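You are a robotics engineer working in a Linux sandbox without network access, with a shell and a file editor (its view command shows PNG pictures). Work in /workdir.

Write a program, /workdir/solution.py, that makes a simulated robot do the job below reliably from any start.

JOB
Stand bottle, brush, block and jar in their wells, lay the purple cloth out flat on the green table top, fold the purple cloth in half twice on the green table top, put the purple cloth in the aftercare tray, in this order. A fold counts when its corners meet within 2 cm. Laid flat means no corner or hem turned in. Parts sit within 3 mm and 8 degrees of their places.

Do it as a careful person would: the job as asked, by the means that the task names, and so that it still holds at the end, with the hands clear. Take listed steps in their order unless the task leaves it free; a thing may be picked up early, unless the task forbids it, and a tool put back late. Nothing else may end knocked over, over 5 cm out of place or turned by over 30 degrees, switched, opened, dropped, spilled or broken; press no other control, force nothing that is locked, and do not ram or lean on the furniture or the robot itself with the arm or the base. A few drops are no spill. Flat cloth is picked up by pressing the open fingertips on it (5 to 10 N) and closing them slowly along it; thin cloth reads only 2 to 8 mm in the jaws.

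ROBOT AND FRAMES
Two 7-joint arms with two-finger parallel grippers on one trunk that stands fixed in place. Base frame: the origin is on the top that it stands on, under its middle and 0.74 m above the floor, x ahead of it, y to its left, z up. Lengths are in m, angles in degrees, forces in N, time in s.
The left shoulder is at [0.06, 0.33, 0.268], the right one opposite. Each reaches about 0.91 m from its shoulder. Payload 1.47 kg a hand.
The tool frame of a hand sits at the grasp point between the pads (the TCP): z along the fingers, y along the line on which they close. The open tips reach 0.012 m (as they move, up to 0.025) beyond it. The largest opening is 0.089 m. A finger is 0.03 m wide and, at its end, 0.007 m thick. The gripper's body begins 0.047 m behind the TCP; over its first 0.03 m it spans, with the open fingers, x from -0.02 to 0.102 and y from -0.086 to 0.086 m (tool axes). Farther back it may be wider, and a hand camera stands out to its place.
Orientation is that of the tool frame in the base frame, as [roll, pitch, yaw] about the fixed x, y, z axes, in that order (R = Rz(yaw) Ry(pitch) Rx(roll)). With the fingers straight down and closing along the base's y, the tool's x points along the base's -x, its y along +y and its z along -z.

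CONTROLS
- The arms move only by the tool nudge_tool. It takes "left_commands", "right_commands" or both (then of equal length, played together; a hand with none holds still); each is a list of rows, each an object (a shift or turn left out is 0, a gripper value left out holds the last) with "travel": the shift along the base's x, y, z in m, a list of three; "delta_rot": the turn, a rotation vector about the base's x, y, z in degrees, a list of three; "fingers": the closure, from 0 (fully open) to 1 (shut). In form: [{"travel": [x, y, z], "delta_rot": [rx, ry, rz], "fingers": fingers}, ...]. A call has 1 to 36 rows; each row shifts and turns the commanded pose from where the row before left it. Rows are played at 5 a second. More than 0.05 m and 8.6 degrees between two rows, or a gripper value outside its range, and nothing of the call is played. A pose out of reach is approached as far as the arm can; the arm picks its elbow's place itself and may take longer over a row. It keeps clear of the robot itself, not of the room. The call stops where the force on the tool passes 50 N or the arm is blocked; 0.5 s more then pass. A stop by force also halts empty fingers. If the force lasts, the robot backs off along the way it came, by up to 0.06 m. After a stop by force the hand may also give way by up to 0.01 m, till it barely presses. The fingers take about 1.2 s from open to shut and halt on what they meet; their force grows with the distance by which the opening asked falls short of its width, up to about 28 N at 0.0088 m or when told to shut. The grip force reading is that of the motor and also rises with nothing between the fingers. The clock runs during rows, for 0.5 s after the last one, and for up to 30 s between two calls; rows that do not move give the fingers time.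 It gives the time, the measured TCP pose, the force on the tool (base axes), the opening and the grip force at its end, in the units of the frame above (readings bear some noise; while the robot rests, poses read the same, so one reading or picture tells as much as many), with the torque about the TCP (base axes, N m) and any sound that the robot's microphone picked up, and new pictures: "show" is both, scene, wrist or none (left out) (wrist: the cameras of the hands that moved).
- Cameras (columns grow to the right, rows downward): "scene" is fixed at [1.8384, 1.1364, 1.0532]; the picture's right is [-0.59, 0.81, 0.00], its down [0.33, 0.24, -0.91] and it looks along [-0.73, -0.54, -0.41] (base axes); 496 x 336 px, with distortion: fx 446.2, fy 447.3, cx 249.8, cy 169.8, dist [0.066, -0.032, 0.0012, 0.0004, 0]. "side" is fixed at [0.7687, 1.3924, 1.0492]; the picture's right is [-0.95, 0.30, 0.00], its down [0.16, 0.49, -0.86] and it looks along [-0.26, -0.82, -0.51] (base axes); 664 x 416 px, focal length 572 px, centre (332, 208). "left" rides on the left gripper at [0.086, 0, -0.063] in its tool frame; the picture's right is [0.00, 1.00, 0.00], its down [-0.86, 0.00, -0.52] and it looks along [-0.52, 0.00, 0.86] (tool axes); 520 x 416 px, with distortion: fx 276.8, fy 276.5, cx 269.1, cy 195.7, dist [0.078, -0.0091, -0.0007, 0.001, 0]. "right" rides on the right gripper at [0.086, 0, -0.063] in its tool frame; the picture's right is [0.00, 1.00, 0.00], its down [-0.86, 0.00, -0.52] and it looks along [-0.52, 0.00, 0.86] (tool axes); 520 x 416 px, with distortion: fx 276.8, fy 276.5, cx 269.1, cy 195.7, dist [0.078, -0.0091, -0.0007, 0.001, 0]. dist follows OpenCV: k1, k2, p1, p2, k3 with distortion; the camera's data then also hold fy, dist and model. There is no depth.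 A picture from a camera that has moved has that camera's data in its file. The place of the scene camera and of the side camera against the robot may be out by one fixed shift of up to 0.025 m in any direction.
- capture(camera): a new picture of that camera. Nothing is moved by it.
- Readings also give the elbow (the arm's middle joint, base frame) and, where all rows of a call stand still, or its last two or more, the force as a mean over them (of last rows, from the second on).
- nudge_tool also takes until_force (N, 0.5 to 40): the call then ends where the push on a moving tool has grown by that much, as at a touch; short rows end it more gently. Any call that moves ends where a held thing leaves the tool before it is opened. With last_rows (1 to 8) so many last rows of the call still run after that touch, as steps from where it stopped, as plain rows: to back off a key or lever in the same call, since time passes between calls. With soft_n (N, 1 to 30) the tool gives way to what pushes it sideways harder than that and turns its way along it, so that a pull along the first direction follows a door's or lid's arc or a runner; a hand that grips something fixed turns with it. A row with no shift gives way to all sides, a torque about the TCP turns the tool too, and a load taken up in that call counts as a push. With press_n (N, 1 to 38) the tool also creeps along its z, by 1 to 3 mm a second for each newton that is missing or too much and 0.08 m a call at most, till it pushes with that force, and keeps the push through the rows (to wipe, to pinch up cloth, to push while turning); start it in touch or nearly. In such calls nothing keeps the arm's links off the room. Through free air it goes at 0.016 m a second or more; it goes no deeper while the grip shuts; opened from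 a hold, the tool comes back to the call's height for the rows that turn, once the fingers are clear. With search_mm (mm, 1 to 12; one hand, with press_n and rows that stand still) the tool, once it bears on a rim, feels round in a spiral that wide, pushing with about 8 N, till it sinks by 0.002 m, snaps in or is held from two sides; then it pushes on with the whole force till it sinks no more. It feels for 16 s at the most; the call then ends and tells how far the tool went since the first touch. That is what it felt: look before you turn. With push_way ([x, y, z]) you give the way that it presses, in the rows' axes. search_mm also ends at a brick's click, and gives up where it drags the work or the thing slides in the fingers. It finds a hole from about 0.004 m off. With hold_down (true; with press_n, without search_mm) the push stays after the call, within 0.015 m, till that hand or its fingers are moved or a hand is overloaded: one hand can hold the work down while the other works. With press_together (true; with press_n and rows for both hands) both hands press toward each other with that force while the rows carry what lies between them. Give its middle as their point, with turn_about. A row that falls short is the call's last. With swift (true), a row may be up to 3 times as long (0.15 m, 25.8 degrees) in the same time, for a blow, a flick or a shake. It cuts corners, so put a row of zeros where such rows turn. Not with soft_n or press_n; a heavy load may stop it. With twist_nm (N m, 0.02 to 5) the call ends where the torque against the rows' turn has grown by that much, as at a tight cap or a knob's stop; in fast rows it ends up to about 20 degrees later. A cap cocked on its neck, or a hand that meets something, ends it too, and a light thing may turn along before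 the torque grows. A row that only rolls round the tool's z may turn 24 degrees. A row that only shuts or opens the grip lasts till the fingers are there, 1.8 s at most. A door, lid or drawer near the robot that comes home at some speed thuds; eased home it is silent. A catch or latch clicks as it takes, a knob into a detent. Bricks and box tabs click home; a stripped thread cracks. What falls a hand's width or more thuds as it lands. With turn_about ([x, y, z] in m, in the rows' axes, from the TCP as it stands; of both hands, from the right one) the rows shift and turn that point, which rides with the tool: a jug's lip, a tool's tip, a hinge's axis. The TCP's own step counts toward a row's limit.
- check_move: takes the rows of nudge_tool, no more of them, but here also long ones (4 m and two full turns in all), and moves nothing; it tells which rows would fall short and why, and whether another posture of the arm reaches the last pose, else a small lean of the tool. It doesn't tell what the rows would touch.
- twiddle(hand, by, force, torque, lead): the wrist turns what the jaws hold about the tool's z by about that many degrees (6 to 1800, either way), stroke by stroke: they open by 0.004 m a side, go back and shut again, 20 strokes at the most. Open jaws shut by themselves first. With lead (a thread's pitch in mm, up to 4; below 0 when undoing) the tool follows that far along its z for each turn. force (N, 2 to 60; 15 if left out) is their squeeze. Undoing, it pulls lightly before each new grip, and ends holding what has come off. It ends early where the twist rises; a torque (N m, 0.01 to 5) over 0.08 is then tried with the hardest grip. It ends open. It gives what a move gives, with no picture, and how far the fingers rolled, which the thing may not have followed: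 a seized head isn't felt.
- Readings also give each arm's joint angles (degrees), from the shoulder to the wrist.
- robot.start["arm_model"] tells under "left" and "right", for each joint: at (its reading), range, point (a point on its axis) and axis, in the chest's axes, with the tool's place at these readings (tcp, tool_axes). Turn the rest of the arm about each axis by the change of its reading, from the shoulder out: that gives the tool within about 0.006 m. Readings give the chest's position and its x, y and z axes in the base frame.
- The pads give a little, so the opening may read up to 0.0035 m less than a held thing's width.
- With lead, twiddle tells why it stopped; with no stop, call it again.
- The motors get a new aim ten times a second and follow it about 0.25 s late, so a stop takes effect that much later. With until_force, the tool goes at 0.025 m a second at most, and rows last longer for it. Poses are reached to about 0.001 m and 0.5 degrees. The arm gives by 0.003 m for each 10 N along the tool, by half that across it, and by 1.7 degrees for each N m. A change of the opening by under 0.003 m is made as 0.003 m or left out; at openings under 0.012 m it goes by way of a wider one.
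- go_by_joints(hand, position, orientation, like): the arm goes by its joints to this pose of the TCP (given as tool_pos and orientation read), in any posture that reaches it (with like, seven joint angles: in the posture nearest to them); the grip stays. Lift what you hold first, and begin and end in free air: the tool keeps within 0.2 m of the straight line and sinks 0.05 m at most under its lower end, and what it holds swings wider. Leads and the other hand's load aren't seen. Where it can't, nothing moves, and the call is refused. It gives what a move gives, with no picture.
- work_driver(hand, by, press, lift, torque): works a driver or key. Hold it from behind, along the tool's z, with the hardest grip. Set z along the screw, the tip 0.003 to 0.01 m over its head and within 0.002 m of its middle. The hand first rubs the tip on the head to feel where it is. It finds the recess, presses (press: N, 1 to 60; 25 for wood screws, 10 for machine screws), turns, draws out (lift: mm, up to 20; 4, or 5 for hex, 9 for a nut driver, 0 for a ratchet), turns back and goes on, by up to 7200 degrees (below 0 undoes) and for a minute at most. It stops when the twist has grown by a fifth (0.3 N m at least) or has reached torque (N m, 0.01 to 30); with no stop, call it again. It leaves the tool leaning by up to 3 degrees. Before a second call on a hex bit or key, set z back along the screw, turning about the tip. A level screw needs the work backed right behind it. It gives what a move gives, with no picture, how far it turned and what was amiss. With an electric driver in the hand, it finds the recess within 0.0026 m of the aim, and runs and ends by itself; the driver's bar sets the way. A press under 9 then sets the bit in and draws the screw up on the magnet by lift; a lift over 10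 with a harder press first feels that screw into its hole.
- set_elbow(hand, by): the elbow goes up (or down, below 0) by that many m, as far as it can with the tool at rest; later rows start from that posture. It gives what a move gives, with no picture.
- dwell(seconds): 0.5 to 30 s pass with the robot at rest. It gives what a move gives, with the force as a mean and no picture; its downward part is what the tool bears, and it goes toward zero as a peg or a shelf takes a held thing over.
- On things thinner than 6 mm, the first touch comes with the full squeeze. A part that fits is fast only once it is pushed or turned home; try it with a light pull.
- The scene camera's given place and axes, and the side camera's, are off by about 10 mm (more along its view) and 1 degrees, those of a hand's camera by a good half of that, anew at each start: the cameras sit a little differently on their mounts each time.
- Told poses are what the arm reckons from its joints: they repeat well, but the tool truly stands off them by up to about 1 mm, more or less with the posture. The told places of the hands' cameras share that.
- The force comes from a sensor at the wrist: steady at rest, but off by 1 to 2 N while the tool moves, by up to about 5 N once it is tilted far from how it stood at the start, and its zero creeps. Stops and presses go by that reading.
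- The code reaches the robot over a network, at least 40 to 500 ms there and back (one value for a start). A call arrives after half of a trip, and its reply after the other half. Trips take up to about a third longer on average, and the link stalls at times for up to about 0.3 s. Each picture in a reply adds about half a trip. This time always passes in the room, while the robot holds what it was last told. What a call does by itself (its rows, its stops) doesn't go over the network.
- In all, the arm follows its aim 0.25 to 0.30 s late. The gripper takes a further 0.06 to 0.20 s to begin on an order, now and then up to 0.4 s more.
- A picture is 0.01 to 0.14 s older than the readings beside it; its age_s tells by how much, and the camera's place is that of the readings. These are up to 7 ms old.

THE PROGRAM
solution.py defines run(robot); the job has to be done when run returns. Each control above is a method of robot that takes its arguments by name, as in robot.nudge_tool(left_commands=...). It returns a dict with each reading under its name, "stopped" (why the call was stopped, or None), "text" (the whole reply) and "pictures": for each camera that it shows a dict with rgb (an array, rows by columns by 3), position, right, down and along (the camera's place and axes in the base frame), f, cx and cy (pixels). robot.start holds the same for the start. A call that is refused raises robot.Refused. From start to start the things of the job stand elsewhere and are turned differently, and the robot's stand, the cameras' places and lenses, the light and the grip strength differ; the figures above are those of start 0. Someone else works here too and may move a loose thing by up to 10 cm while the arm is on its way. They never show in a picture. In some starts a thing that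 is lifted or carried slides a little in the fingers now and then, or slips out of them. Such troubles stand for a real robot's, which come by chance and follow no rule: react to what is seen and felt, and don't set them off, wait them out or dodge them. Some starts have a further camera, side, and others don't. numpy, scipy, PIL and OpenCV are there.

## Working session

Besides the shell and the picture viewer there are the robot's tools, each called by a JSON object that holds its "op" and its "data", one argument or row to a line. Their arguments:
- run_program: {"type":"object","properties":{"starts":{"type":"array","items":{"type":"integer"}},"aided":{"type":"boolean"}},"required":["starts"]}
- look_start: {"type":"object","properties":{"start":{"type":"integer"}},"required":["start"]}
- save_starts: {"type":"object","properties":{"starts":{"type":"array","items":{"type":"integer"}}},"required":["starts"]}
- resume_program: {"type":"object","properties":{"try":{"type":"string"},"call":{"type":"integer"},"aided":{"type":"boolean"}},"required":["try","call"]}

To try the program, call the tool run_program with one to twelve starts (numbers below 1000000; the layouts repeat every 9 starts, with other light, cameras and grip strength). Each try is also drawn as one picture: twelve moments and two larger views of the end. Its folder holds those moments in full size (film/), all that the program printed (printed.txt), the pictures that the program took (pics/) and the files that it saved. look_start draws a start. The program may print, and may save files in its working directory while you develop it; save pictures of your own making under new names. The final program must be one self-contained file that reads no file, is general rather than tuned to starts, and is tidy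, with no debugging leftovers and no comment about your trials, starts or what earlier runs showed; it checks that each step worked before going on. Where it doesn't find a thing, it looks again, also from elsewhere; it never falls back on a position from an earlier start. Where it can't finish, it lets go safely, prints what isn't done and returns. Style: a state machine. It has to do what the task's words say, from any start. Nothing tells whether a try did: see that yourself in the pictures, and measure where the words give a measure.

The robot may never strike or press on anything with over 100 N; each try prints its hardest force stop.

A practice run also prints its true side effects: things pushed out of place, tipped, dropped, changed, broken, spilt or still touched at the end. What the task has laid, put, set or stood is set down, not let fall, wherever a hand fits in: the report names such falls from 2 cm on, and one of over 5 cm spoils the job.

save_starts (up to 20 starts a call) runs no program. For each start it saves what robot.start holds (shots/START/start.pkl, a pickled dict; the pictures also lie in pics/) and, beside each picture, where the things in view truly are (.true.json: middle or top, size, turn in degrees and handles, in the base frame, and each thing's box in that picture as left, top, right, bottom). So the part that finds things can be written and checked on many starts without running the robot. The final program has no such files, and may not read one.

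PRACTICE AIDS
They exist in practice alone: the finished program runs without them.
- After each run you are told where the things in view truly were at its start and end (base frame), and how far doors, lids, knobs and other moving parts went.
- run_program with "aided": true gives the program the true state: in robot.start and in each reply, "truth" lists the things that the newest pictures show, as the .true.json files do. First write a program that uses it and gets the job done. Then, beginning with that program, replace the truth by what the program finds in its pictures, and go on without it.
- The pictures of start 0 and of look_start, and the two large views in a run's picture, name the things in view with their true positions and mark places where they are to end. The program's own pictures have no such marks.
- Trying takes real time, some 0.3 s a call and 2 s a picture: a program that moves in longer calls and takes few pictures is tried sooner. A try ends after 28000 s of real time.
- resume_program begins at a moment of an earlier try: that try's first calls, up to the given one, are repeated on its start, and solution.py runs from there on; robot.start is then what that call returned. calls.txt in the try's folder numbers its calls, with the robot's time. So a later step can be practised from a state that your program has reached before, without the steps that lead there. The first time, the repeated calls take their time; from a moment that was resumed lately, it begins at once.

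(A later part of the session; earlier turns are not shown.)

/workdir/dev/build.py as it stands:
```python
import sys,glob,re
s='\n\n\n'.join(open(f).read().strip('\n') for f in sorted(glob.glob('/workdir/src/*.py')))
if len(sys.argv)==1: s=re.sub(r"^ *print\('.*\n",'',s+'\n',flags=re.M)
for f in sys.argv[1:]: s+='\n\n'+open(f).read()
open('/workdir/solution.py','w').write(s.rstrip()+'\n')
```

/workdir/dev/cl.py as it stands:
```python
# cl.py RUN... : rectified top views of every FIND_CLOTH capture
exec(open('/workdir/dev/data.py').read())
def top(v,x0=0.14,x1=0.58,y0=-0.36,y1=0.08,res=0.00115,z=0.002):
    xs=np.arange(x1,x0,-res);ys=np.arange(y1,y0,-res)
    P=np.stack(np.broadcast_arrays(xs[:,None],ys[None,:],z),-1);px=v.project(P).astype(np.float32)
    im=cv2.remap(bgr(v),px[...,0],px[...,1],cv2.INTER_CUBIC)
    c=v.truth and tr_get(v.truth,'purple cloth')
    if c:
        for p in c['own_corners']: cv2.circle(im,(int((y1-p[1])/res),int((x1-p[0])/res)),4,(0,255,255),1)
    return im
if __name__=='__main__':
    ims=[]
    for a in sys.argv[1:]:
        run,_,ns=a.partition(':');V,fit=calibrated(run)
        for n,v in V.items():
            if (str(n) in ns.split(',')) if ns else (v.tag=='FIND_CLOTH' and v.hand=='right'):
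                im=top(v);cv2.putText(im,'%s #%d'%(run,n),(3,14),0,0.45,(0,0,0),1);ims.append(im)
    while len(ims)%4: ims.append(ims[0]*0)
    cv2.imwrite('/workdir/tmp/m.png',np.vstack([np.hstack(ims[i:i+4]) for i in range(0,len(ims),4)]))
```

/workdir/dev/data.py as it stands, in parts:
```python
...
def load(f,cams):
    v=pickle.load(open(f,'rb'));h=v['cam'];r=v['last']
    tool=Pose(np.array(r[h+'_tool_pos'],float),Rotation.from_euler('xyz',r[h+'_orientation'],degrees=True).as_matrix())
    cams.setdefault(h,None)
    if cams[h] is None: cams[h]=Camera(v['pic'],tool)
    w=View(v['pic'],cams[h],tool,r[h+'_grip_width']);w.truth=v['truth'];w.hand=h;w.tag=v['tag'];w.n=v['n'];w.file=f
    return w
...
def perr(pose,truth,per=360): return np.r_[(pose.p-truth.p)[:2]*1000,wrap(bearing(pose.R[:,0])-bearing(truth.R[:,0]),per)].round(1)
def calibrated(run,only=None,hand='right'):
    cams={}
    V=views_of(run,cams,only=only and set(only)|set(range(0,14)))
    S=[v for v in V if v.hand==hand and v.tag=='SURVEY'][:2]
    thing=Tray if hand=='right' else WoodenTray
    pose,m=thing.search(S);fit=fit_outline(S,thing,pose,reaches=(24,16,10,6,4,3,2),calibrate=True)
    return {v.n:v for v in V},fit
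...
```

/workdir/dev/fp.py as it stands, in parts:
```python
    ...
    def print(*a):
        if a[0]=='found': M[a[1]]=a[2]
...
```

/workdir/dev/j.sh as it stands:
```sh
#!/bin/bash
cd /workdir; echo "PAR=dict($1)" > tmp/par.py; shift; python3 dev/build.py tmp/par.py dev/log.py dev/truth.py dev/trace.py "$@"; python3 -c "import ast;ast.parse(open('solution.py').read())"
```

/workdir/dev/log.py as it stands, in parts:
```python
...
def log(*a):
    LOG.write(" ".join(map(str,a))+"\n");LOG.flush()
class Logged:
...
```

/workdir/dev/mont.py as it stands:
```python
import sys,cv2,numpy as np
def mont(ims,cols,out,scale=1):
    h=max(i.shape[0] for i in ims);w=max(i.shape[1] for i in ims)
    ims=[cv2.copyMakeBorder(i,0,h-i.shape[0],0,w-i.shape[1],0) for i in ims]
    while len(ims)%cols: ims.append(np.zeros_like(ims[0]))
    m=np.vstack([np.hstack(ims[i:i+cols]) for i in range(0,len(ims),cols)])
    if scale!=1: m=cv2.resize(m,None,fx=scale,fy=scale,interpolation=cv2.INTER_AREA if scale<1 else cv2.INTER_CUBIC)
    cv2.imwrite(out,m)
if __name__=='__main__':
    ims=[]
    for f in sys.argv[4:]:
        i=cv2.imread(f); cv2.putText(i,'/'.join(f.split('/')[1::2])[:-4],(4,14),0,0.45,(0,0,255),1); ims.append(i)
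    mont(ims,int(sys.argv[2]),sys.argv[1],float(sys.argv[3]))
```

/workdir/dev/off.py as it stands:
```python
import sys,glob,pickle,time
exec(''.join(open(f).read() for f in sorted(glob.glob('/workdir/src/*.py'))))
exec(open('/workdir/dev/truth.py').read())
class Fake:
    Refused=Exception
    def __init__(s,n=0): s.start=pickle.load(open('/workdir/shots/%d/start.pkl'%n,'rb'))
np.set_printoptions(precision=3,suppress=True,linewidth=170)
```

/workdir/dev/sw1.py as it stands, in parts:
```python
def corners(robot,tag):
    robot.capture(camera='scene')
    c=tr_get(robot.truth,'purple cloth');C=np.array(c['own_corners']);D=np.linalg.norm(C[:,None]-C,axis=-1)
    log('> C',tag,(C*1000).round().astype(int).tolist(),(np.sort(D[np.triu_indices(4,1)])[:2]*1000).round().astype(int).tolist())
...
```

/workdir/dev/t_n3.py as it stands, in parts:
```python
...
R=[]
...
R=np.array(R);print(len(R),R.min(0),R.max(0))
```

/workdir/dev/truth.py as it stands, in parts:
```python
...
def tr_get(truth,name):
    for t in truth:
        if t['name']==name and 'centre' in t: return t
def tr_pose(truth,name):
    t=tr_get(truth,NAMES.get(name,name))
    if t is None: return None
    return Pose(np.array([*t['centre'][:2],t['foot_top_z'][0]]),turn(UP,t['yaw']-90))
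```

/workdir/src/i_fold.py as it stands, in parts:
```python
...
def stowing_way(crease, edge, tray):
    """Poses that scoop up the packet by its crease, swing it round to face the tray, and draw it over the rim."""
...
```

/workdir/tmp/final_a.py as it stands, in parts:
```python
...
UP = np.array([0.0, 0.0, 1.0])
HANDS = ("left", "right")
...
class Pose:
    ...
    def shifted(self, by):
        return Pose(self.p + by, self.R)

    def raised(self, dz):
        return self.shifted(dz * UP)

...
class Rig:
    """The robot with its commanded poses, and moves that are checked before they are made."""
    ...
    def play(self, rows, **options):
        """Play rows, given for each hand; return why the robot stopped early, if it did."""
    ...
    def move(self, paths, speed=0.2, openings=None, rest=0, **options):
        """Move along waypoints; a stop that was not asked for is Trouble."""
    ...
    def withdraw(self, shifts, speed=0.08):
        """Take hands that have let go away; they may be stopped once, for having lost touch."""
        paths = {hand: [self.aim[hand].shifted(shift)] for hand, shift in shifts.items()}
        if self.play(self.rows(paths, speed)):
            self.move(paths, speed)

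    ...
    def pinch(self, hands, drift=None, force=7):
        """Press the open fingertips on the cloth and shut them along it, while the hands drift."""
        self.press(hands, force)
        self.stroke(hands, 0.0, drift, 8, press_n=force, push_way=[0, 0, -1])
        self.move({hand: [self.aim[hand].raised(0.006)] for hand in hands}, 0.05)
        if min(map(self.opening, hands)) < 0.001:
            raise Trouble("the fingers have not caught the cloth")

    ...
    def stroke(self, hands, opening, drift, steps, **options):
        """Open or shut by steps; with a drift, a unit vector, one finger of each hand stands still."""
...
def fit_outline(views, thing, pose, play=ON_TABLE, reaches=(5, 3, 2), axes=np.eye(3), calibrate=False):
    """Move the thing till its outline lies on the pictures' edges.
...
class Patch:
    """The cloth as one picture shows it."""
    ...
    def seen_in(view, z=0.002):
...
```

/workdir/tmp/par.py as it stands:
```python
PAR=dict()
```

View /workdir/tmp/m.png

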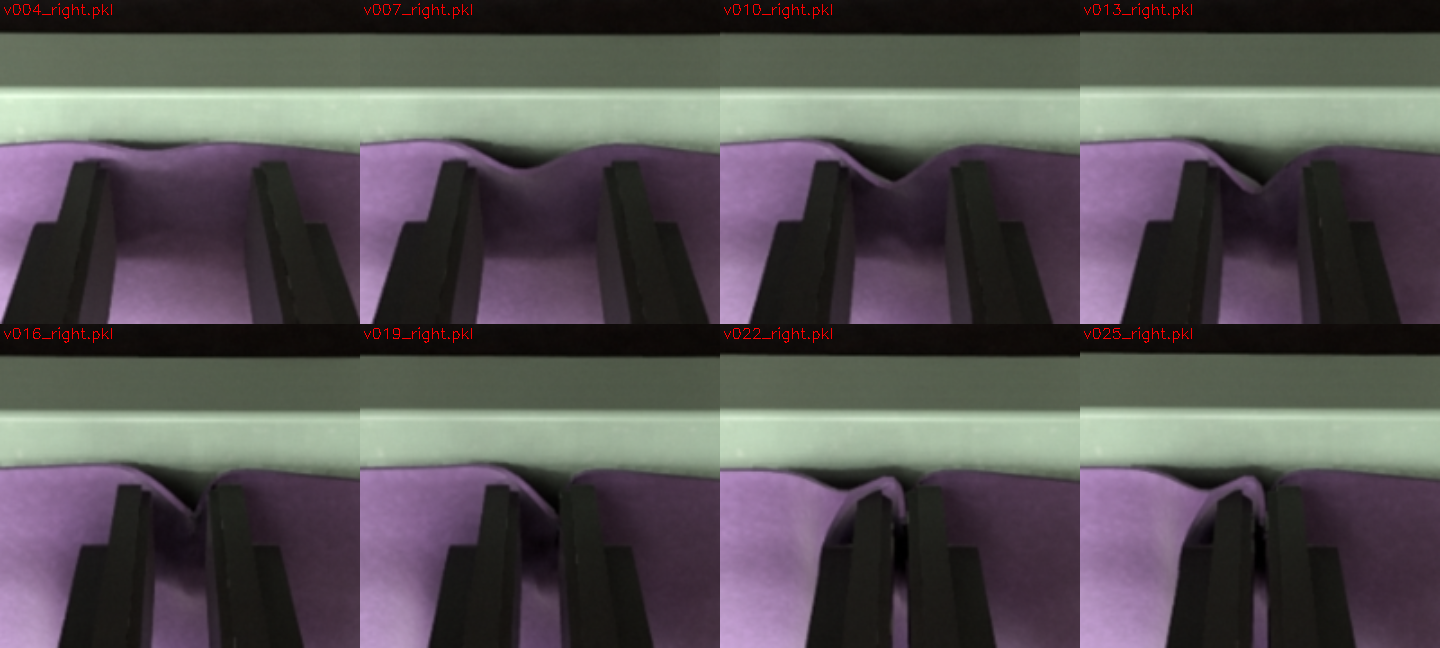

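```bash
cd /workdir && cat dev/data.py; cat src/d_view.py; grep -n "def calibrate_on" -A42 src/*.py | cut -d- -f3- | head -70; sed -n 1,22p runs/099_start104/log.txt | cut -c1-200; sed -n 235,243p runs/099_start104/log.txt | cut -c1-200
```

```text
exec(open('/workdir/dev/off.py').read())
sys.path.insert(0,'/workdir/dev')
from mont import mont
def load(f,cams):
    v=pickle.load(open(f,'rb'));h=v['cam'];r=v['last']
    tool=Pose(np.array(r[h+'_tool_pos'],float),Rotation.from_euler('xyz',r[h+'_orientation'],degrees=True).as_matrix())
    cams.setdefault(h,None)
    if cams[h] is None: cams[h]=Camera(v['pic'],tool)
    w=View(v['pic'],cams[h],tool,r[h+'_grip_width']);w.truth=v['truth'];w.hand=h;w.tag=v['tag'];w.n=v['n'];w.file=f
    return w
def views_of(run,cams=None,skip=0,only=None):
    cams={} if cams is None else cams
    F=[f for f in sorted(glob.glob('/workdir/runs/%s/v*.pkl'%run)) if f.endswith(('left.pkl','right.pkl'))][skip:]
    return [load(f,cams) for f in F if only is None or int(f.split('/v')[-1].split('_')[0]) in only]
def labim(v):
    C={TABLE:(0,110,0),PALE:(230,230,230),DARK:(70,70,70),PURPLE:(200,0,160),PINK:(180,130,255),WOOD:(30,100,170),GOLD:(0,230,255),TEAL:(200,200,0),BLUE:(255,80,0),HIDDEN:(0,0,0)}
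    im=np.zeros(v.rgb.shape,np.uint8)
    for k,c in C.items(): im[v.labels==k]=c
    return im
def bgr(v): return np.ascontiguousarray(v.rgb[...,::-1])
def draw(v,thing,pose,im=None,col=(0,0,255),S=1):
    if im is None: im=cv2.resize(bgr(v),None,fx=S,fy=S,interpolation=cv2.INTER_CUBIC)
    for pts,px,n,c in thing.outline(v,pose):
        for p in px: cv2.circle(im,tuple(((p+0.5)*S-0.5).round().astype(int)),0 if S<3 else 1,col,-1)
    return im
def perr(pose,truth,per=360): return np.r_[(pose.p-truth.p)[:2]*1000,wrap(bearing(pose.R[:,0])-bearing(truth.R[:,0]),per)].round(1)
def calibrated(run,only=None,hand='right'):
    cams={}
    V=views_of(run,cams,only=only and set(only)|set(range(0,14)))
    S=[v for v in V if v.hand==hand and v.tag=='SURVEY'][:2]
    thing=Tray if hand=='right' else WoodenTray
    pose,m=thing.search(S);fit=fit_outline(S,thing,pose,reaches=(24,16,10,6,4,3,2),calibrate=True)
    return {v.n:v for v in V},fit
def draw_borne(v,thing,pose,im,S=2,reach=3):
    for pts,px,n,c in thing.outline(v,pose):
        off,st=find_edges(v,px,n,reach,c)
        for p,o,s in zip(px,off,st):
            col=(0,200,0) if abs(o)<1.2 and s>0.025 else (0,0,255) if s>0.025 else (255,0,0)
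            cv2.circle(im,tuple(((p+0.5)*S-0.5).round().astype(int)),1,col,-1)
    return im
def big(v,S=2): return cv2.resize(bgr(v),None,fx=S,fy=S,interpolation=cv2.INTER_CUBIC)
def draw_patch(v,c,S=2,z=0.002):
    im=big(v,S)
    for p in v.project(c.outline+z*UP)[::2]: cv2.circle(im,tuple(((p+0.5)*S-0.5).round().astype(int)),1,(0,0,255),-1)
    for p in v.project(c.corners+z*UP): cv2.circle(im,tuple(((p+0.5)*S-0.5).round().astype(int)),6,(0,255,255),1)
    return im
def job_at(run,n=None,hand='right'):
    """A Job whose rig stands as at capture n of the run, with the true trays."""
    F=sorted(glob.glob('/workdir/runs/%s/v*.pkl'%run))
    f=F[-1] if n is None else [f for f in F if int(f.split('/v')[-1].split('_')[0])==n][0]
    d=pickle.load(open(f,'rb'));j=Job(Fake(0));j.rig.reading=d['last'];j.rig.aim={h:j.rig.pose(h) for h in HANDS}
    for g in F[:F.index(f)+1]:
        T=pickle.load(open(g,'rb'))['truth'] or []
        j.scene.tray=tr_pose(T,'aftercare tray') or j.scene.tray
        for t in T:
            if 'tray' in t['name'] and t['name']!='aftercare tray' and 'centre' in t: j.scene.board=tr_pose(T,t['name'])
    j.scene.seated=set(PARTS);j.scene.edge=0.544
    j.view=load(f,{});j.cloth=Patch.seen_in(j.view)
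    return j
# ---------------------------------------------------------------- pictures

# Colours, as bits so that they can be joined, and their log(R/G), log(B/G) against the table's.
TABLE, PALE, DARK, PURPLE, PINK, WOOD, GOLD, TEAL, BLUE, HIDDEN = (1 << k for k in range(10))
GREY = PALE | DARK
TINTS = ((TABLE, (0.0, 0.0)), (TABLE, (-0.1, -0.04)), (PALE, (0.15, 0.04)), (PALE, (0.13, 0.16)),
         (PURPLE, (0.38, 0.47)), (PINK, (0.54, 0.2)), (WOOD, (0.39, -0.27)), (WOOD, (0.6, -0.55)),
         (GOLD, (0.2, -0.4)), (GOLD, (0.35, -0.9)), (TEAL, (-0.45, 0.15)), (BLUE, (0.0, 0.27)))


class Camera:
    """A hand's camera: its told seat in the tool frame, the correction to it, and the table's tint."""

    def __init__(self, picture, tool):
        axes = np.array([picture["right"], picture["down"], picture["along"]], float).T
        told = Pose(np.array(picture["position"], float), Rotation.from_matrix(axes).as_matrix())
        self.seat = tool.inverse() @ told
        self.mount = np.zeros(6)
        self.tint = None

    def over(self, point, height, yaw, tilt=31.0):
        """The hand pose that shows the point clear of the fingers, from `height` above the table."""
        R = hand_axes(yaw, tilt)
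        along = R @ self.seat.R @ (0, -0.17, 1)
        return Pose(at_height(point, 0) + along * height / along[2] - R @ self.seat.p, R)


class View:
    """A hand camera's picture, with a colour label for each pixel."""

    def __init__(self, picture, camera, tool, opening):
        self.rgb = np.asarray(picture["rgb"])
        self.camera, self.tool, self.opening = camera, tool, opening
        self.focal = np.array([picture["f"], picture.get("fy", picture["f"])], float)
        self.centre = np.array([picture["cx"], picture["cy"]], float)
        self.lens = np.array(picture.get("dist", [0.0] * 5), float)
        self.smooth = cv2.GaussianBlur(self.rgb.astype(np.float32), (0, 0), 0.8)
        self.tint, self.colour, fingers = self.colours()
        self.labels = np.where(fingers, HIDDEN, self.colour)

    @property
    def pose(self):
        return self.tool @ self.camera.seat.nudged(self.camera.mount)

    def project(self, points):
        local = self.pose.local(points)
        depth = np.maximum(local[..., 2], 1e-3)
        x, y = np.clip(local[..., 0] / depth, -9, 9), np.clip(local[..., 1] / depth, -9, 9)
        k1, k2, p1, p2, k3 = self.lens
        r2 = x * x + y * y
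        near = np.minimum(r2, 2.0)
        gain = 1 + near * (k1 + near * (k2 + near * k3))
        bent = np.stack([x * gain + 2 * p1 * x * y + p2 * (r2 + 2 * x * x),
                         y * gain + p1 * (r2 + 2 * y * y) + 2 * p2 * x * y], -1)
        return bent * self.focal + self.centre

    def on_plane(self, pixels, z):
        """Where the rays through these pixels meet the level plane at height z."""
        matrix = np.array([[self.focal[0], 0, self.centre[0]], [0, self.focal[1], self.centre[1]], UP])
        flat = cv2.undistortPoints(np.asarray(pixels, float).reshape(-1, 1, 2), matrix, self.lens)[:, 0]
        rays = np.c_[flat, np.ones(len(flat))] @ self.pose.R.T
        return self.pose.p + rays * ((z - self.pose.p[2]) / np.minimum(rays[:, 2], -1e-3))[:, None]

    def label_at(self, pixels):
        column, row = np.round(pixels[..., 0]).astype(int), np.round(pixels[..., 1]).astype(int)
        height, width = self.labels.shape
        inside = (column >= 0) & (column < width) & (row >= 0) & (row < height)
        return np.where(inside, self.labels[row.clip(0, height - 1), column.clip(0, width - 1)], HIDDEN)

    def without(self, bodies):
        """This view with the convex bodies, each given by points, counted as hiding what is behind."""
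        hidden = np.zeros(self.labels.shape, np.uint8)
        for points in bodies:
            points = points[self.pose.local(points)[:, 2] > 0.01]
            if len(points):
                cv2.fillConvexPoly(hidden, cv2.convexHull(self.project(points).astype(np.int32)), 1)
        view = copy.copy(self)
        view.labels = np.where(cv2.dilate(hidden, np.ones((5, 5))) > 0, HIDDEN, self.labels)
        return view

    def between_fingers(self):
        """This view for a thing in the hand, which the fingers do not hide."""
        view = copy.copy(self)
        view.labels = self.colour
        return view

    def colours(self):
        logs = np.log(self.smooth + 6)
        tint, light = logs[..., (0, 2)] - logs[..., 1:2], logs[..., 1]
        if self.camera.tint is None:
            self.camera.tint = self.table_tint(tint, light)
        tint = tint - self.camera.tint
        nearest = np.argmin([((tint - typical) ** 2).sum(-1) for _, typical in TINTS], 0)
        labels = np.array([label for label, _ in TINTS])[nearest]
        labels[(labels == TABLE) & (self.smooth[..., 0] > 246)] = PALE
        glared = (tint > (0.22, 0.14)).all(-1) & (tint[..., 1] < 0.28) & (logs[..., 0] > light + 0.1)
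        labels[(labels == PALE) & glared] = PINK
        lit = (labels == TABLE) & (light > np.median(light) - 0.6)
        usual = np.median(light[lit]) if lit.mean() > 0.02 else np.median(light)
        slate = np.linalg.norm(tint - (0.13, 0.16), axis=-1) < 0.07
        labels[(labels == PALE) & (light < usual - np.where(slate, 0.35, 0.7))] = DARK
        labels[(labels & (PINK | PURPLE) > 0) & (light < usual - 0.9) & (tint.sum(-1) < 0.65)] = DARK
        return tint, labels, self.fingers(light < usual - 1.0)

    def table_tint(self, tint, light):
        """The greenest common tint among the bright pixels that show the table's plane."""
        grid = block_points(np.linspace(*TABLE_X, 70), np.linspace(*TABLE_Y, 90), (0,))
        column, row = np.round(self.project(grid)).astype(int).T
        seen = (column >= 0) & (column < light.shape[1]) & (row >= 0) & (row < light.shape[0])
        samples = tint[row[seen], column[seen]][light[row[seen], column[seen]] > np.median(light) - 0.3]
        usual = np.median(samples[samples[:, 0] <= np.percentile(samples[:, 0], 25)], 0)
        for reach in (0.1, 0.07, 0.07):
            usual = np.median(samples[np.linalg.norm(samples - usual, axis=1) < reach], 0)
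        return usual

    def fingers(self, black):
        """The pixels that the hand's own fingers hide."""
        half, tip = self.opening / 2, tip_reach(self.opening)
        zone = np.zeros(black.shape, np.uint8)
        for side in (-1, 1):
            pad = block_points((-0.016, 0.016), (half, half + 0.009), (tip,))
            root = block_points((-0.016, 0.016), (half, half + 0.035), (tip - 0.04, tip - 0.07))
            corners = self.project(self.tool.apply(np.vstack([pad, root]) * (1, side, 1)))
            cv2.fillConvexPoly(zone, cv2.convexHull(corners.astype(np.int32)), 1)
        core = cv2.erode(zone, np.ones((25, 25))) > 0
        rim = (cv2.dilate(zone, np.ones((31, 31))) > 0) & black
        return cv2.dilate((core | rim).astype(np.uint8), np.ones((7, 7))) > 0


src/e_shapes.py:176:def calibrate_on(views, thing):
    """Find the thing and the camera's place on its mount together, from several first guesses."""
    camera = views[0].camera
    best = (0.8, None, camera.mount)
    for guess in np.vstack([block_points((0,), (0,), (0, 0.012, -0.012)),
                            block_points((-0.006, 0.006), (-0.006, 0.006), (-0.006, 0.006))]):
        camera.mount = np.r_[guess, 0, 0, 0]
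        pose, match = thing.search(views)
        if match > 0.6:
            fit = fit_outline(views, thing, pose, reaches=(24, 16, 10, 6, 4, 3, 2), calibrate=True)
            best = max(best, (fit.support, fit.pose, camera.mount), key=rating)
        if best[0] > 0.92:
            break
    _, pose, camera.mount = best
    return pose


def finger_outline(view):
    """Samples on the straight edges of the open fingers, as visible_samples gives them."""
    edges = np.array([[(15, 3.5, -0.35), (15, 7, -0.35)], [(8, 0.7, 0), (-10, 0.7, 0)],
                      [(-15, 0.63, -6), (-15, 0.63, -25)], [(15, 8.2, -3), (15, 8.2, -11)]]) / 1000
    samples = []
    for side in (-1, 1):
        ends = (edges + (0, view.opening / 2, tip_reach(view.opening))) * (1, side, 1)
        middle = view.project(view.tool.apply(ends.mean((0, 1))))
        for start, end in ends:
            points = np.linspace(start, end, 6)
            pixels = view.project(view.tool.apply(points))
            normal = unit(pixels[-1] - pixels[0])[::-1] * (1, -1)
            normal *= np.sign(normal @ (pixels[0] - middle))
            samples.append((points, pixels, np.tile(normal, (6, 1)), (-1, -1, -1)))
    return samples


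def visible_samples(view, pose, loop, contrast, covers=0, outside=(), inside=()):
    """The loop's samples, less those under the fingers or the colours `covers`.

    Only samples that appear outside, or inside, the other loops given are kept.
    """
    if len(loop) < 3:
        return []
    points, pixels, normals = loop_samples(view, pose, loop)
    keep = np.ones(len(points), bool)
STATE SURVEY 0.0 n 0
  #1 2s nudge  l p[0.3689, 0.1991, 0.3306] F[0.1, -0.2, 0.1] w0.0888 q[24, -12, -5, 111, 6, 100, -161]  
  #2 capture left SURVEY
  #3 6s go_by  l p[0.4752, -0.0186, 0.4745] F[-0.4, 0.2, -0.1] w0.0888 q[51, -22, -11, 126, 77, 20, -132]  
  #4 9s go_by  l p[0.2685, 0.2009, 0.2502] F[0.1, -0.2, 0.1] w0.0888 q[80, -32, -18, 142, 149, -62, -103]  
  #5 10s nudge  l p[0.2702, 0.2004, 0.2514] F[0.2, -0.2, 0.4] w0.0888 q[80, -31, -18, 142, 149, -62, -104]  
  #6 capture left SURVEY
  #7 13s nudge  r p[0.3628, -0.2466, 0.3314] F[0.1, 0.0, 0.3] w0.0888 q[-48, -28, 52, 114, 12, 102, 148]  
  #8 capture right SURVEY
  #9 17s go_by  r p[0.5573, -0.3411, 0.5188] F[-0.2, -0.8, -0.7] w0.0888 q[-48, -43, 41, 131, -66, 17, 146]  
  #10 20s go_by  r p[0.2688, -0.2699, 0.251] F[0.0, -0.4, -0.2] w0.0888 q[-49, -57, 29, 149, -144, -68, 143]  
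  #11 21s nudge  r p[0.2691, -0.2698, 0.2509] F[0.0, -0.1, -0.2] w0.0888 q[-49, -57, 30, 149, -144, -68, 144]  
  #12 capture right SURVEY
> sits bottle 0.19 0.08 [-0.0003 -0.0019 -0.0005]
> sits brush 0.32 0.41 [ 0.0005  0.0019 -0.003 ]
> sits block 0.07 0.15 [ 0.0031 -0.0025 -0.0009]
> sits jar 0.63 0.21 [ 0.0028  0.0025 -0.0054]
> found bottle 1.558317404545849 (array([ 0.2582, -0.1197,  0.0395]), array([0., 0., 1.]))
> found block 1.5586879584918827 (array([ 0.4064, -0.2208,  0.03  ]), array([0., 0., 1.]))
> found jar 1.3428145990257745 (array([ 0.4626, -0.1379,  0.021 ]), array([0., 0., 1.]))
> found brush 1.8153374041265025 (array([ 0.3145, -0.1312,  0.038 ]), array([0., 0., 1.]))
  cpu 5.4
STATE FIND_CLOTH 300.5 n 135
  #136 304s nudge  l p[0.4007, 0.2598, 0.2196] F[0.0, 0.0, 0.2] w0.0022 q[0, -24, 10, 141, 5, 62, 8]  
  #137 307s nudge  r p[0.3441, -0.0868, 0.3012] F[-0.3, 0.0, 0.1] w0.0888 q[-60, -37, 81, 101, -158, -73, -131]  
  #138 capture right FIND_CLOTH
  #139 309s nudge  r p[0.3676, -0.1013, 0.3159] F[-0.4, 0.0, 0.2] w0.0888 q[-66, -35, 82, 97, -159, -74, -134]  
  #140 capture right FIND_CLOTH
> edge 1.0 60 0.5459920542974015
> cloth [[0.2518, -0.247], [0.5236, -0.2479], [0.5247, 0.0273], [0.2518, 0.0261]] [0.2718 0.2751 0.2729 0.2731] 0.984
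> TRUE cloth [[247, -252, 1], [523, -253, 2], [525, 24, 2], [250, 24, 4]] dist [276, 392, 276, 277, 389, 275] {'lies_open': 1.0}
```

```bash
cd /workdir && cat > tmp/x.py <<'EOF'
def run(robot):
    try:
        robot=Logged(robot);rig=Rig(robot)
        rig.move({h:[rig.aim[h].shifted((0,dy,0))] for h,dy in zip(HANDS,PAR['dy'])},openings=dict.fromkeys(HANDS,PAR['w']),rest=4)
        rig.pinch(HANDS)
        corners(robot,'pinched')
        rig.move({hand: [rig.aim[hand].raised(0.13)] for hand in HANDS}, 0.1,rest=2)
        corners(robot,'hang')
    except Exception: log(traceback.format_exc())
EOF
dev/j.sh "w=0.0325,dy=(-0.0075,0.0005)" dev/sw1.py tmp/x.py
cat > tmp/o.py <<'EOF'
exec(open('/workdir/dev/data.py').read())
np.set_printoptions(precision=4,suppress=True,linewidth=200)
V,fit=calibrated('099_start104');print(V[8].camera.mount,fit.support,perr(fit.pose,tr_pose(V[8].truth,'aftercare tray')))
for n in (105,124,138,140,165):
    v=V[n];c=Patch.seen_in(v);T=np.array(tr_get(v.truth,'purple cloth')['own_corners'])
    T=T[[np.linalg.norm(T-s,axis=1).argmin() for s in c.corners]]
    d=pickle.load(open(v.file,'rb'))
    f=fit_outline([v],Tray,tr_pose(V[86].truth,'aftercare tray'))
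    print(n,((c.corners-T)[:,:2]*1000).round(1).tolist(),d['pic'].get('age_s'),d['last']['right_orientation'],'tray',perr(f.pose,tr_pose(V[86].truth,'aftercare tray')),round(f.support,2))
EOF
python3 tmp/o.py
```

```text
[ 0.0002 -0.003   0.006  -0.8636 -0.3089  0.1424] 0.9594298245614035 [ 1.7  1.1 -0. ]
105 [[-94.6, -22.3], [87.9, -33.3], [-2.3, 0.4], [1.1, 0.6]] 0.048 [-179.9, -4.8, -0.2] tray [-0.3  1.7  0.6] 0.85
124 [[-0.4, 2.7], [-3.7, 0.9], [-12.6, -4.7], [-0.8, 0.2]] 0.027 [179.9, -5.2, -0.2] tray [-0.4  1.4  0.4] 0.85
138 [[5.5, 5.1], [-20.5, 4.4], [1.2, 2.4], [3.1, 2.6]] 0.032 [180.0, -20.1, -30.4] tray [4.3 4.2 0.6] 0.87
140 [[4.8, 5.0], [0.6, 5.1], [-0.3, 3.3], [1.8, 2.1]] 0.047 [180.0, -20.0, -30.4] tray [4.  4.1 0.6] 0.91
165 [[-0.0, 3.1], [-2.5, 3.2], [-23.8, 92.0], [-37.2, 135.5]] 0.043 [-180.0, -20.3, -30.2] tray [0.1 2.7 0.7] 0.89
```

{"op": "resume_program", "data": {
  "try": "099_start104",
  "call": 148,
  "aided": true
}}

```text
start 104: the program ran to its end; ended at 341 s after 11 calls; force stops 0; side effects: ck cloth is still touched; picture: runs/104_start104/film.png
truly, at the start (base frame, m): aftercare tray middle [0.379, -0.384, 0.014], turned 90.0 degrees; chain wash bottle middle [0.257, -0.12, 0.04], turned 106.0 degrees; chain brush middle [0.313, -0.132, 0.038], turned 110.0 degrees; buffing block middle [0.405, -0.221, 0.03], turned 89.0 degrees; polish jar middle [0.464, -0.135, 0.021], turned 109.0 degrees; purple cloth middle [0.341, 0.23, 0.014], its own corners [[0.463, 0.172, 0.006], [0.462, 0.318, 0.006], [0.196, 0.299, 0.008], [0.204, 0.143, 0.007]], 60% lying open; green table top top [0.185, -0.072, 0.0], turned -90.0 degrees; aftercare tray top [0.411, -0.384, 0.004], turned -90.0 degrees; wooden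 tray middle [0.338, 0.216, 0.009], turned 93.0 degrees
truly, at the end (base frame, m): aftercare tray middle [0.381, -0.387, 0.014], turned 89.0 degrees; chain wash bottle middle [0.288, -0.453, 0.044], turned 106.0 degrees; chain brush middle [0.288, -0.411, 0.042], turned 110.0 degrees; buffing block middle [0.289, -0.374, 0.034], turned 89.0 degrees; polish jar middle [0.29, -0.324, 0.025], turned 109.0 degrees; purple cloth middle [0.395, -0.112, 0.076], its own corners [[0.249, -0.118, 0.005], [0.521, -0.117, 0.008], [0.539, -0.117, 0.027], [0.268, -0.101, 0.017]], 15% lying open; green table top top [0.185, -0.072, 0.0], turned -90.0 degrees; aftercare tray top [0.413, -0.388, 0.004], turned -91.0 degrees; wooden tray middle [0.338, 0.216, 0.009], turned 93.0 degrees
```

```bash
cd /workdir && grep -v capture runs/104_start104/log.txt | sed 's/q\[[^]]*\]//g; s/{[^}]*}//' | cut -c1-200
```

```text
  #1 327s nudge  l p[0.2626, -0.1181, 0.0373] F[-0.2, 0.2, 0.4] w0.0326  r p[0.5136, -0.1092, 0.0376] F[-0.3, 0.2, 0.1] w0.0329   
  #2 329s nudge  l p[0.2629, -0.1186, 0.0267] F[-0.3, -0.1, 1.5] w0.0329  STOP stopped in row 5 (left hand): the force on the tool changed by as much as was asked 
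  #3 331s nudge  r p[0.5136, -0.1087, 0.0268] F[-0.2, 0.1, 1.3] w0.0329  STOP stopped in row 5 (right hand): the force on the tool changed by as much as was asked 
  #4 332s nudge  l p[0.2629, -0.1198, 0.0264] F[-0.6, 1.3, 8.4] w0.0329  r p[0.5139, -0.1084, 0.0265] F[-0.6, -0.4, 6.4] w0.0329   
  #5 337s nudge  l p[0.2642, -0.1198, 0.0263] F[1.8, 0.5, 7.7] w0.0015  r p[0.5135, -0.1083, 0.0265] F[-1.7, 0.2, 6.7] w0.0019   
  #6 338s nudge  l p[0.2628, -0.118, 0.0282] F[0.2, 0.2, 0.2] w0.0015  r p[0.5127, -0.1097, 0.0296] F[-0.4, 0.3, 0.3] w0.0019   
> pinched [0.0015, 0.0019]
> C pinched [[243, -238, 2], [521, -245, 2], [541, -5, 1], [264, 15, 4]] [241, 254]
  #8 341s nudge  l p[0.263, -0.1184, 0.1591] F[0.1, 0.1, 0.0] w0.0015  r p[0.5132, -0.109, 0.1594] F[-0.6, 0.1, 0.2] w0.0019   
> C hang [[248, -124, 5], [521, -116, 8], [539, -115, 27], [266, -87, 18]] [26, 43]
```

```bash
cd /workdir && awk '/^STATE STOW_CLOTH/{f=1} f' runs/099_start116/log.txt | sed 's/{[^}]*}//' | cut -c1-220 | head -40; grep -B3 "^STATE STOW_CLOTH" runs/099_start116/log.txt | cut -c1-200; for r in runs/099_*; do echo -n "$r "; grep -h "scooped" $r/log.txt | tr '\n' ' '; grep "TRUE cloth" $r/log.txt | tail -2 | grep -o 'dist \[[^]]*\]' | tr '\n' ' '; echo; done
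```

```text
STATE STOW_CLOTH 492.7 n 210
  #211 498s nudge  r p[0.5376, -0.082, 0.1967] F[0.0, 0.5, -0.6] w0.0888 q[8, 30, 22, 82, -2, 86, 119]  
  #212 500s nudge  r p[0.545, -0.0818, 0.0555] F[0.0, 0.4, -0.4] w0.0888 q[9, 54, 21, 68, -3, 90, 117]  
  #213 504s nudge  r p[0.522, -0.0818, 0.0043] F[-0.2, 0.5, -0.5] w0.0888 q[9, 54, 20, 78, -3, 80, 117]  
  #214 506s nudge  r p[0.5104, -0.0818, 0.0443] F[0.0, 0.4, -0.5] w0.0888 q[9, 48, 21, 81, -1, 82, 117]  
  #215 509s nudge  r p[0.5501, -0.0817, 0.0321] F[0.1, 0.4, 0.5] w0.0045 q[11, 57, 19, 66, -3, 88, 116]  
> scooped [0.0045]
  #216 517s nudge  r p[0.3441, -0.332, 0.0735] F[-0.3, 0.5, -1.0] w0.0045 q[-14, -18, 8, 164, 26, 37, 157]  
  #217 521s nudge  r p[0.336, -0.448, 0.0445] F[-0.2, 0.6, -0.3] w0.0045 q[-30, -9, 7, 163, 3, 26, 159]  
  #218 523s nudge  r p[0.3349, -0.4555, 0.0442] F[-0.1, 0.5, -0.5] w0.0204 q[-30, -9, 6, 163, 3, 26, 158]  
  #219 526s nudge  r p[0.3353, -0.4557, 0.1449] F[0.0, 0.2, -0.7] w0.0204 q[-30, -27, 6, 157, 4, 50, 157]  
STATE CHECK_TRAY 525.7 n 219
  check every row is in reach
  #221 528s nudge  r p[0.3348, -0.4558, 0.1713] F[-0.1, 0.2, -0.7] w0.0204 q[-30, -30, 5, 154, 4, 55, 157]  
  #222 532s go_by  r p[0.3571, -0.3654, 0.2304] F[-0.2, 0.3, -0.6] w0.0204 q[-38, -38, 25, 146, 19, 71, 27]  
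  #223 535s go_by  r p[0.2943, -0.3946, 0.2363] F[-0.6, 0.5, -0.4] w0.0204 q[-48, -54, 25, 153, 20, 79, -37]  
  #224 537s nudge  r p[0.2945, -0.3948, 0.2358] F[-0.2, 0.3, -0.3] w0.0888 q[-48, -54, 25, 153, 20, 78, -37]  
  #225 capture right CHECK_TRAY
> sits bottle 0.96 0.71 [0.0016 0.0006 0.0015]
> sits brush 0.9 0.9 [ 0.0008 -0.0002  0.0004]
> sits block 0.97 0.69 [-0.0003 -0.0002  0.0006]
> sits jar 0.92 0.94 [-0.0002 -0.0002 -0.0007]
  #226 539s nudge  r p[0.3698, -0.4009, 0.3193] F[-0.2, 0.2, -0.2] w0.0888 q[-52, -42, 27, 134, 20, 80, -33]  
  #227 capture right CHECK_TRAY
> cloth [[0.2632, -0.4532], [0.3951, -0.4774], [0.4268, -0.3462], [0.3033, -0.3114]] [0.1342 0.135  0.1283 0.1474] 0.259
> TRUE cloth [[302, -310, 8], [291, -331, 8], [286, -334, 11], [305, -313, 5]] dist [24, 29, 5, 7, 23, 29] 
STATE FINISH 539.3 n 227
> The job is done.
> edge 1.0 50 0.5446582472211245
> cloth [[0.4176, -0.1421], [0.5568, -0.153], [0.5557, -0.0129], [0.4186, -0.0036]] [0.1396 0.14   0.1374 0.1385] 0.256
> TRUE cloth [[416, -143, 4], [419, -141, 5], [420, -144, 7], [418, -140, 1]] dist [4, 5, 5, 4, 4, 7] {'lies_open': 0.26}
STATE STOW_CLOTH 492.7 n 210
runs/099_start102 > scooped [0.0028, 0.0028] > scooped [0.004] dist [9, 6, 4, 9, 9, 6] dist [9, 7, 5, 9, 8, 6] 
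runs/099_start103 > scooped [0.0024, 0.0032] > scooped [0.004] dist [6, 10, 8, 7, 6, 6] dist [5, 12, 8, 12, 6, 9] 
runs/099_start104 dist [248, 47, 122, 238, 177, 85] dist [248, 45, 122, 241, 179, 89] 
runs/099_start106 > scooped [0.0024, 0.0027] > scooped [0.0032] dist [6, 6, 8, 11, 10, 9] dist [4, 7, 7, 9, 7, 7] 
runs/099_start108 > scooped [0.0023, 0.0027] > scooped [0.0046] dist [11, 9, 5, 10, 11, 7] dist [11, 9, 5, 8, 12, 8] 
runs/099_start109 > scooped [0.0029, 0.0029] > scooped [0.0043] dist [9, 9, 7, 11, 11, 6] dist [9, 8, 6, 9, 10, 6] 
runs/099_start110 
runs/099_start111 > scooped [0.0023, 0.0027] > scooped [0.0044] dist [3, 9, 5, 6, 7, 11] dist [1, 7, 5, 7, 6, 9] 
runs/099_start112 > scooped [0.0023, 0.0029] > scooped [0.0116] dist [5, 13, 5, 8, 6, 13] dist [8, 17, 4, 8, 9, 17] 
runs/099_start113 > scooped [0.0029, 0.0029] > scooped [0.004] dist [8, 7, 5, 9, 7, 6] dist [8, 7, 5, 10, 9, 5] 
runs/099_start115 > scooped [0.0027, 0.003] > scooped [0.0034] dist [8, 4, 8, 7, 15, 9] dist [5, 7, 7, 9, 10, 5] 
runs/099_start116 > scooped [0.0028, 0.0028] > scooped [0.0045] dist [4, 5, 5, 4, 4, 7] dist [24, 29, 5, 7, 23, 29] 
```

```bash
cd /workdir && cat > tmp/x.py <<'EOF'
def run(robot):
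    try:
        robot=Logged(robot);rig=Rig(robot);robot.capture(camera='scene')
        tray=tr_pose(robot.truth,'aftercare tray')
        come, shut, way, away = stowing_way(np.array([0.5565,-0.0818,0]),0.5447,tray)
        for k,p in enumerate(way):
            rig.move({'right':[p]},0.06,rest=1);corners(robot,k);robot.capture(camera='right')
        rig.stroke(["right"], 0.02, -tray.R[:, 1], 3);corners(robot,'open')
        rig.withdraw({"right": 0.1 * UP}, 0.06);corners(robot,'away');robot.capture(camera='right')
    except Exception: log(traceback.format_exc())
EOF
dev/j.sh "" dev/sw1.py tmp/x.py; sed -n 213,219p runs/099_start116/calls.txt; grep -c REFUSED runs/099_start116/log.txt
```

```text
213 506.5 s nudge_tool
214 509.4 s nudge_tool
215 517.4 s nudge_tool
216 521.0 s nudge_tool
217 522.7 s nudge_tool
218 525.7 s nudge_tool
219 527.0 s check_move
1
```

{"op": "resume_program", "data": {
  "try": "099_start116",
  "call": 215,
  "aided": true
}}

```text
start 116: the program ran to its end; ended at 547 s after 32 calls; force stops 0; side effects: none; picture: runs/105_start116/film.png
truly, at the start (base frame, m): aftercare tray middle [0.301, -0.399, 0.014], turned 85.0 degrees; chain wash bottle middle [0.176, -0.23, 0.04], turned 62.0 degrees; chain brush middle [0.257, -0.221, 0.038], turned 96.0 degrees; buffing block middle [0.328, -0.251, 0.03], turned 90.0 degrees; polish jar middle [0.472, -0.19, 0.021], turned 129.0 degrees; purple cloth middle [0.341, 0.238, 0.01], its own corners [[0.447, 0.18, 0.001], [0.468, 0.328, 0.003], [0.196, 0.3, 0.001], [0.207, 0.143, 0.007]], 61% lying open; green table top top [0.185, -0.073, 0.0], turned -90.0 degrees; aftercare tray top [0.333, -0.401, 0.004], turned -95.0 degrees; wooden tray middle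 [0.272, 0.119, 0.009], turned 103.0 degrees
truly, at the end (base frame, m): aftercare tray middle [0.3, -0.4, 0.014], turned 85.0 degrees; chain wash bottle middle [0.202, -0.459, 0.044], turned 61.0 degrees; chain brush middle [0.207, -0.417, 0.042], turned 50.0 degrees; buffing block middle [0.209, -0.379, 0.034], turned 85.0 degrees; polish jar middle [0.214, -0.331, 0.025], turned 126.0 degrees; purple cloth middle [0.344, -0.408, 0.009], its own corners [[0.283, -0.334, 0.007], [0.286, -0.335, 0.009], [0.285, -0.338, 0.01], [0.285, -0.337, 0.005]], 27% lying open; green table top top [0.185, -0.073, 0.0], turned -90.0 degrees; aftercare tray top [0.332, -0.403, 0.004], turned -95.0 degrees; wooden tray middle [0.272, 0.142, 0.009], turned 97.0 degrees; battery pack middle [0.27, 0.468, 0.025], turned 90.0 degrees; red lead middle [0.385, 0.538, 0.003]; yellow lead middle [0.465, 0.538, 0.003]; lens stand middle [0.269, 0.57, 0.055], turned 90.0 degrees
```

```bash
cd /workdir && grep -v capture runs/105_start116/log.txt | sed 's/q\[[^]]*\]//g; s/{[^}]*}//' | cut -c1-200; python3 - <<'EOF'
import pickle,glob,cv2,numpy as np
fs=sorted(glob.glob('/workdir/runs/105_start116/v*right.pkl'))
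ims=[]
for f in fs:
    d=pickle.load(open(f,'rb'));im=d['pic']['rgb'][...,::-1].copy();im=cv2.resize(im,None,fx=.8,fy=.8);cv2.putText(im,f[-14:],(3,14),0,0.5,(0,0,255),1);ims.append(im)
ims=ims[2:]
cv2.imwrite('/workdir/tmp/m.png',np.vstack([np.hstack(ims[:4]),np.hstack(ims[4:8]+[ims[0]*0]*(8-len(ims)))]))
EOF
```

```text
  #2 516s nudge  r p[0.5568, -0.1122, 0.041] F[-0.1, 0.5, -0.4] w0.0036   
> C 0 [[424, -145, 4], [430, -143, 5], [432, -144, 7], [426, -143, 1]] [3, 4]
  #5 519s nudge  r p[0.5254, -0.1476, 0.042] F[0.1, 0.7, -0.7] w0.0036   
> C 1 [[394, -118, 4], [399, -119, 5], [400, -121, 7], [396, -118, 1]] [3, 4]
  #8 523s nudge  r p[0.4543, -0.1825, 0.0428] F[0.0, 0.6, -0.6] w0.0036   
> C 2 [[362, -81, 3], [366, -84, 5], [365, -86, 7], [365, -85, 1]] [3, 4]
  #11 527s nudge  r p[0.3534, -0.219, 0.0438] F[0.0, 0.5, -0.6] w0.0036   
> C 3 [[311, -91, 3], [313, -95, 5], [312, -97, 7], [311, -97, 1]] [3, 5]
  #14 530s nudge  r p[0.3481, -0.2787, 0.0689] F[-0.1, 0.7, -0.8] w0.0036   
> C 4 [[298, -164, 4], [301, -169, 5], [300, -171, 7], [299, -170, 1]] [3, 5]
  #17 534s nudge  r p[0.3396, -0.3762, 0.0742] F[-0.1, 0.5, -0.8] w0.0036   
> C 5 [[289, -266, 3], [291, -268, 6], [289, -270, 10], [292, -270, 1]] [4, 5]
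  #20 538s nudge  r p[0.3352, -0.4321, 0.06] F[-0.2, 0.5, -0.6] w0.0036   
> C 6 [[284, -319, 7], [288, -321, 9], [286, -324, 10], [286, -323, 5]] [4, 5]
  #23 540s nudge  r p[0.3331, -0.4511, 0.0439] F[-0.6, 0.5, 2.1] w0.0039   
> C 7 [[283, -334, 7], [286, -336, 9], [284, -338, 10], [285, -337, 5]] [3, 4]
  #26 543s nudge  r p[0.3327, -0.4594, 0.0434] F[-0.3, 0.4, -0.4] w0.0199   
> C open [[283, -334, 7], [286, -335, 9], [285, -338, 10], [285, -337, 5]] [3, 4]
  #28 546s nudge  r p[0.3325, -0.4596, 0.1427] F[-0.4, 0.3, -0.7] w0.0199   
> C away [[283, -334, 7], [286, -335, 9], [285, -338, 10], [285, -337, 5]] [3, 4]
```

View /workdir/tmp/m.png

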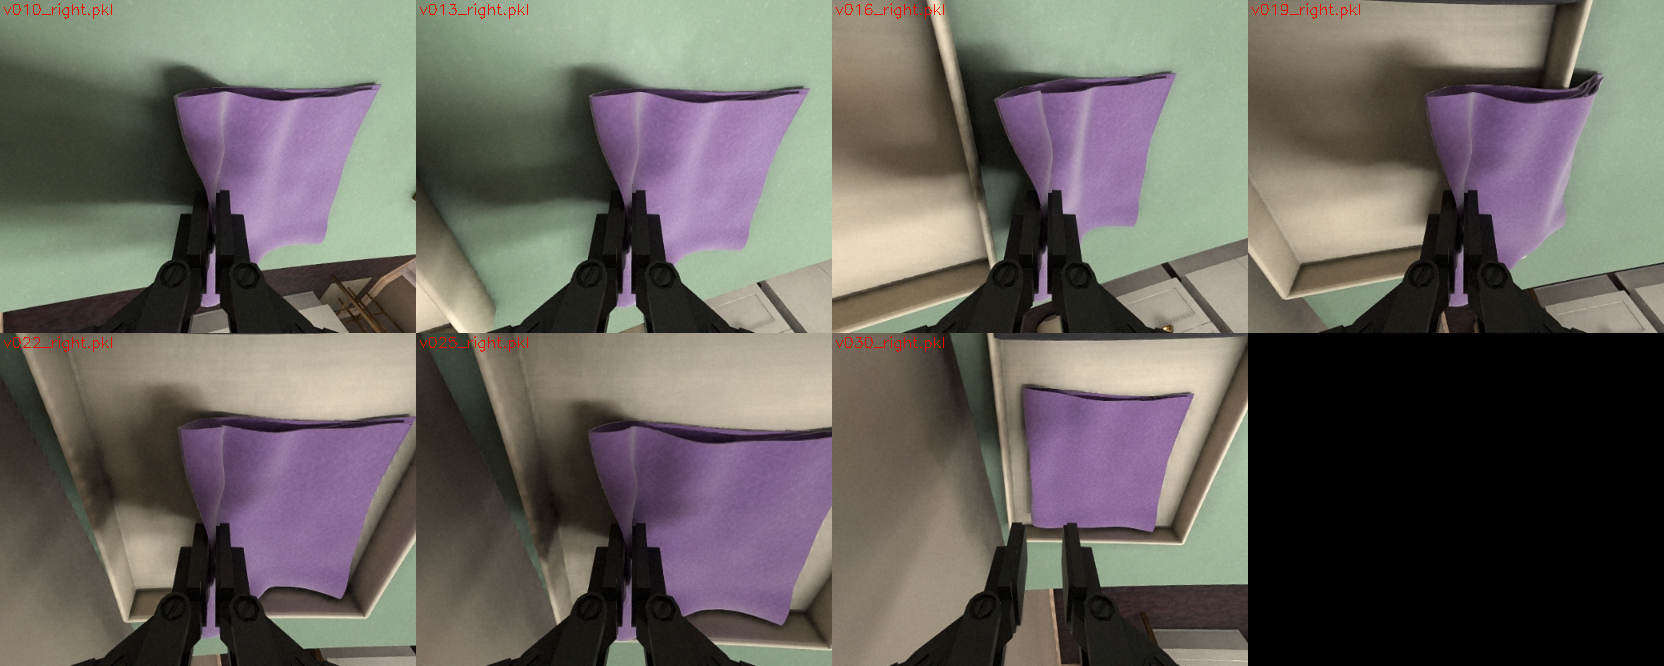

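```bash
cd /workdir && python3 - <<'EOF'
exec(open('/workdir/dev/data.py').read())
exec(open('/workdir/dev/cl.py').read().split("if __name__")[0].split('\n',2)[2])
ims=[]
for run,ns in (('099_start116',(210,225,227)),):
    V,fit=calibrated(run)
    for n in ns: ims.append(top(V[n],*((0.37,0.59,-0.19,0.03) if n==210 else (0.23,0.45,-0.51,-0.29)),0.0005,0.002 if n==210 else 0.007)[:440,:440])
cv2.imwrite('/workdir/tmp/m.png',np.hstack(ims))
EOF
grep -n "slid\|slip" runs/099_start116/*.txt | head; grep "^> slide" runs/099_start116/log.txt
```

```text
runs/099_start116/log.txt:44:> slide [ 0.0001  0.0001 -0.    ] [-0.     -0.7929 -0.    ]
runs/099_start116/log.txt:79:> slide [-0.0002 -0.      0.0001] [-0.0001  0.2464 -0.0004]
runs/099_start116/log.txt:112:> slide [ 0.0008 -0.0001  0.0016] [ 0.     -0.1798  0.0003]
runs/099_start116/log.txt:148:> slide [ 0.0002  0.     -0.0002] [-0.     -0.9884 -0.0017]
> slide [ 0.0001  0.0001 -0.    ] [-0.     -0.7929 -0.    ]
> slide [-0.0002 -0.      0.0001] [-0.0001  0.2464 -0.0004]
> slide [ 0.0008 -0.0001  0.0016] [ 0.     -0.1798  0.0003]
> slide [ 0.0002  0.     -0.0002] [-0.     -0.9884 -0.0017]
```

View /workdir/tmp/m.png

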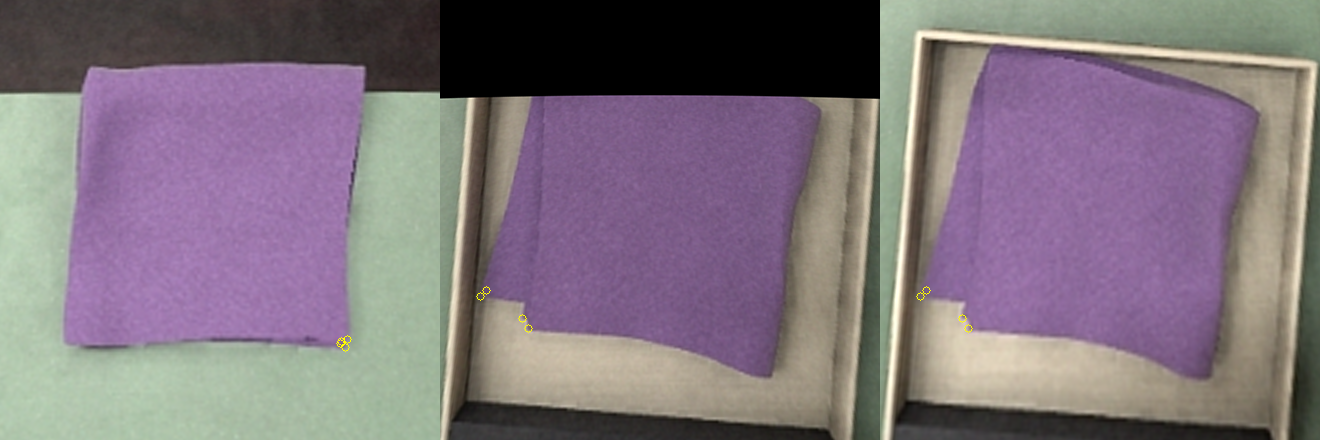

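```bash
cd /workdir && cat > tmp/x.py <<'EOF'
def run(robot):
    try:
        robot=Logged(robot);rig=Rig(robot);robot.capture(camera='scene')
        tray=tr_pose(robot.truth,'aftercare tray')
        come, shut, way, away = stowing_way(np.array([0.5565,-0.0818,0]),0.5447,tray)
        rows=rig.rows({'right':way},0.06)['right']+[{}]*2
        log(len(rows))
        rig.play({'right':rows[:36]});corners(robot,'split');robot.capture(camera='right')
        rig.play({'right':rows[36:]});corners(robot,'end');robot.capture(camera='right')
        rig.stroke(["right"], 0.02, -tray.R[:, 1], 3);corners(robot,'open')
        rig.withdraw({"right": 0.1 * UP}, 0.06);corners(robot,'away');robot.capture(camera='right')
    except Exception: log(traceback.format_exc())
EOF
dev/j.sh "" dev/sw1.py tmp/x.py
```

```text
(no output)
```

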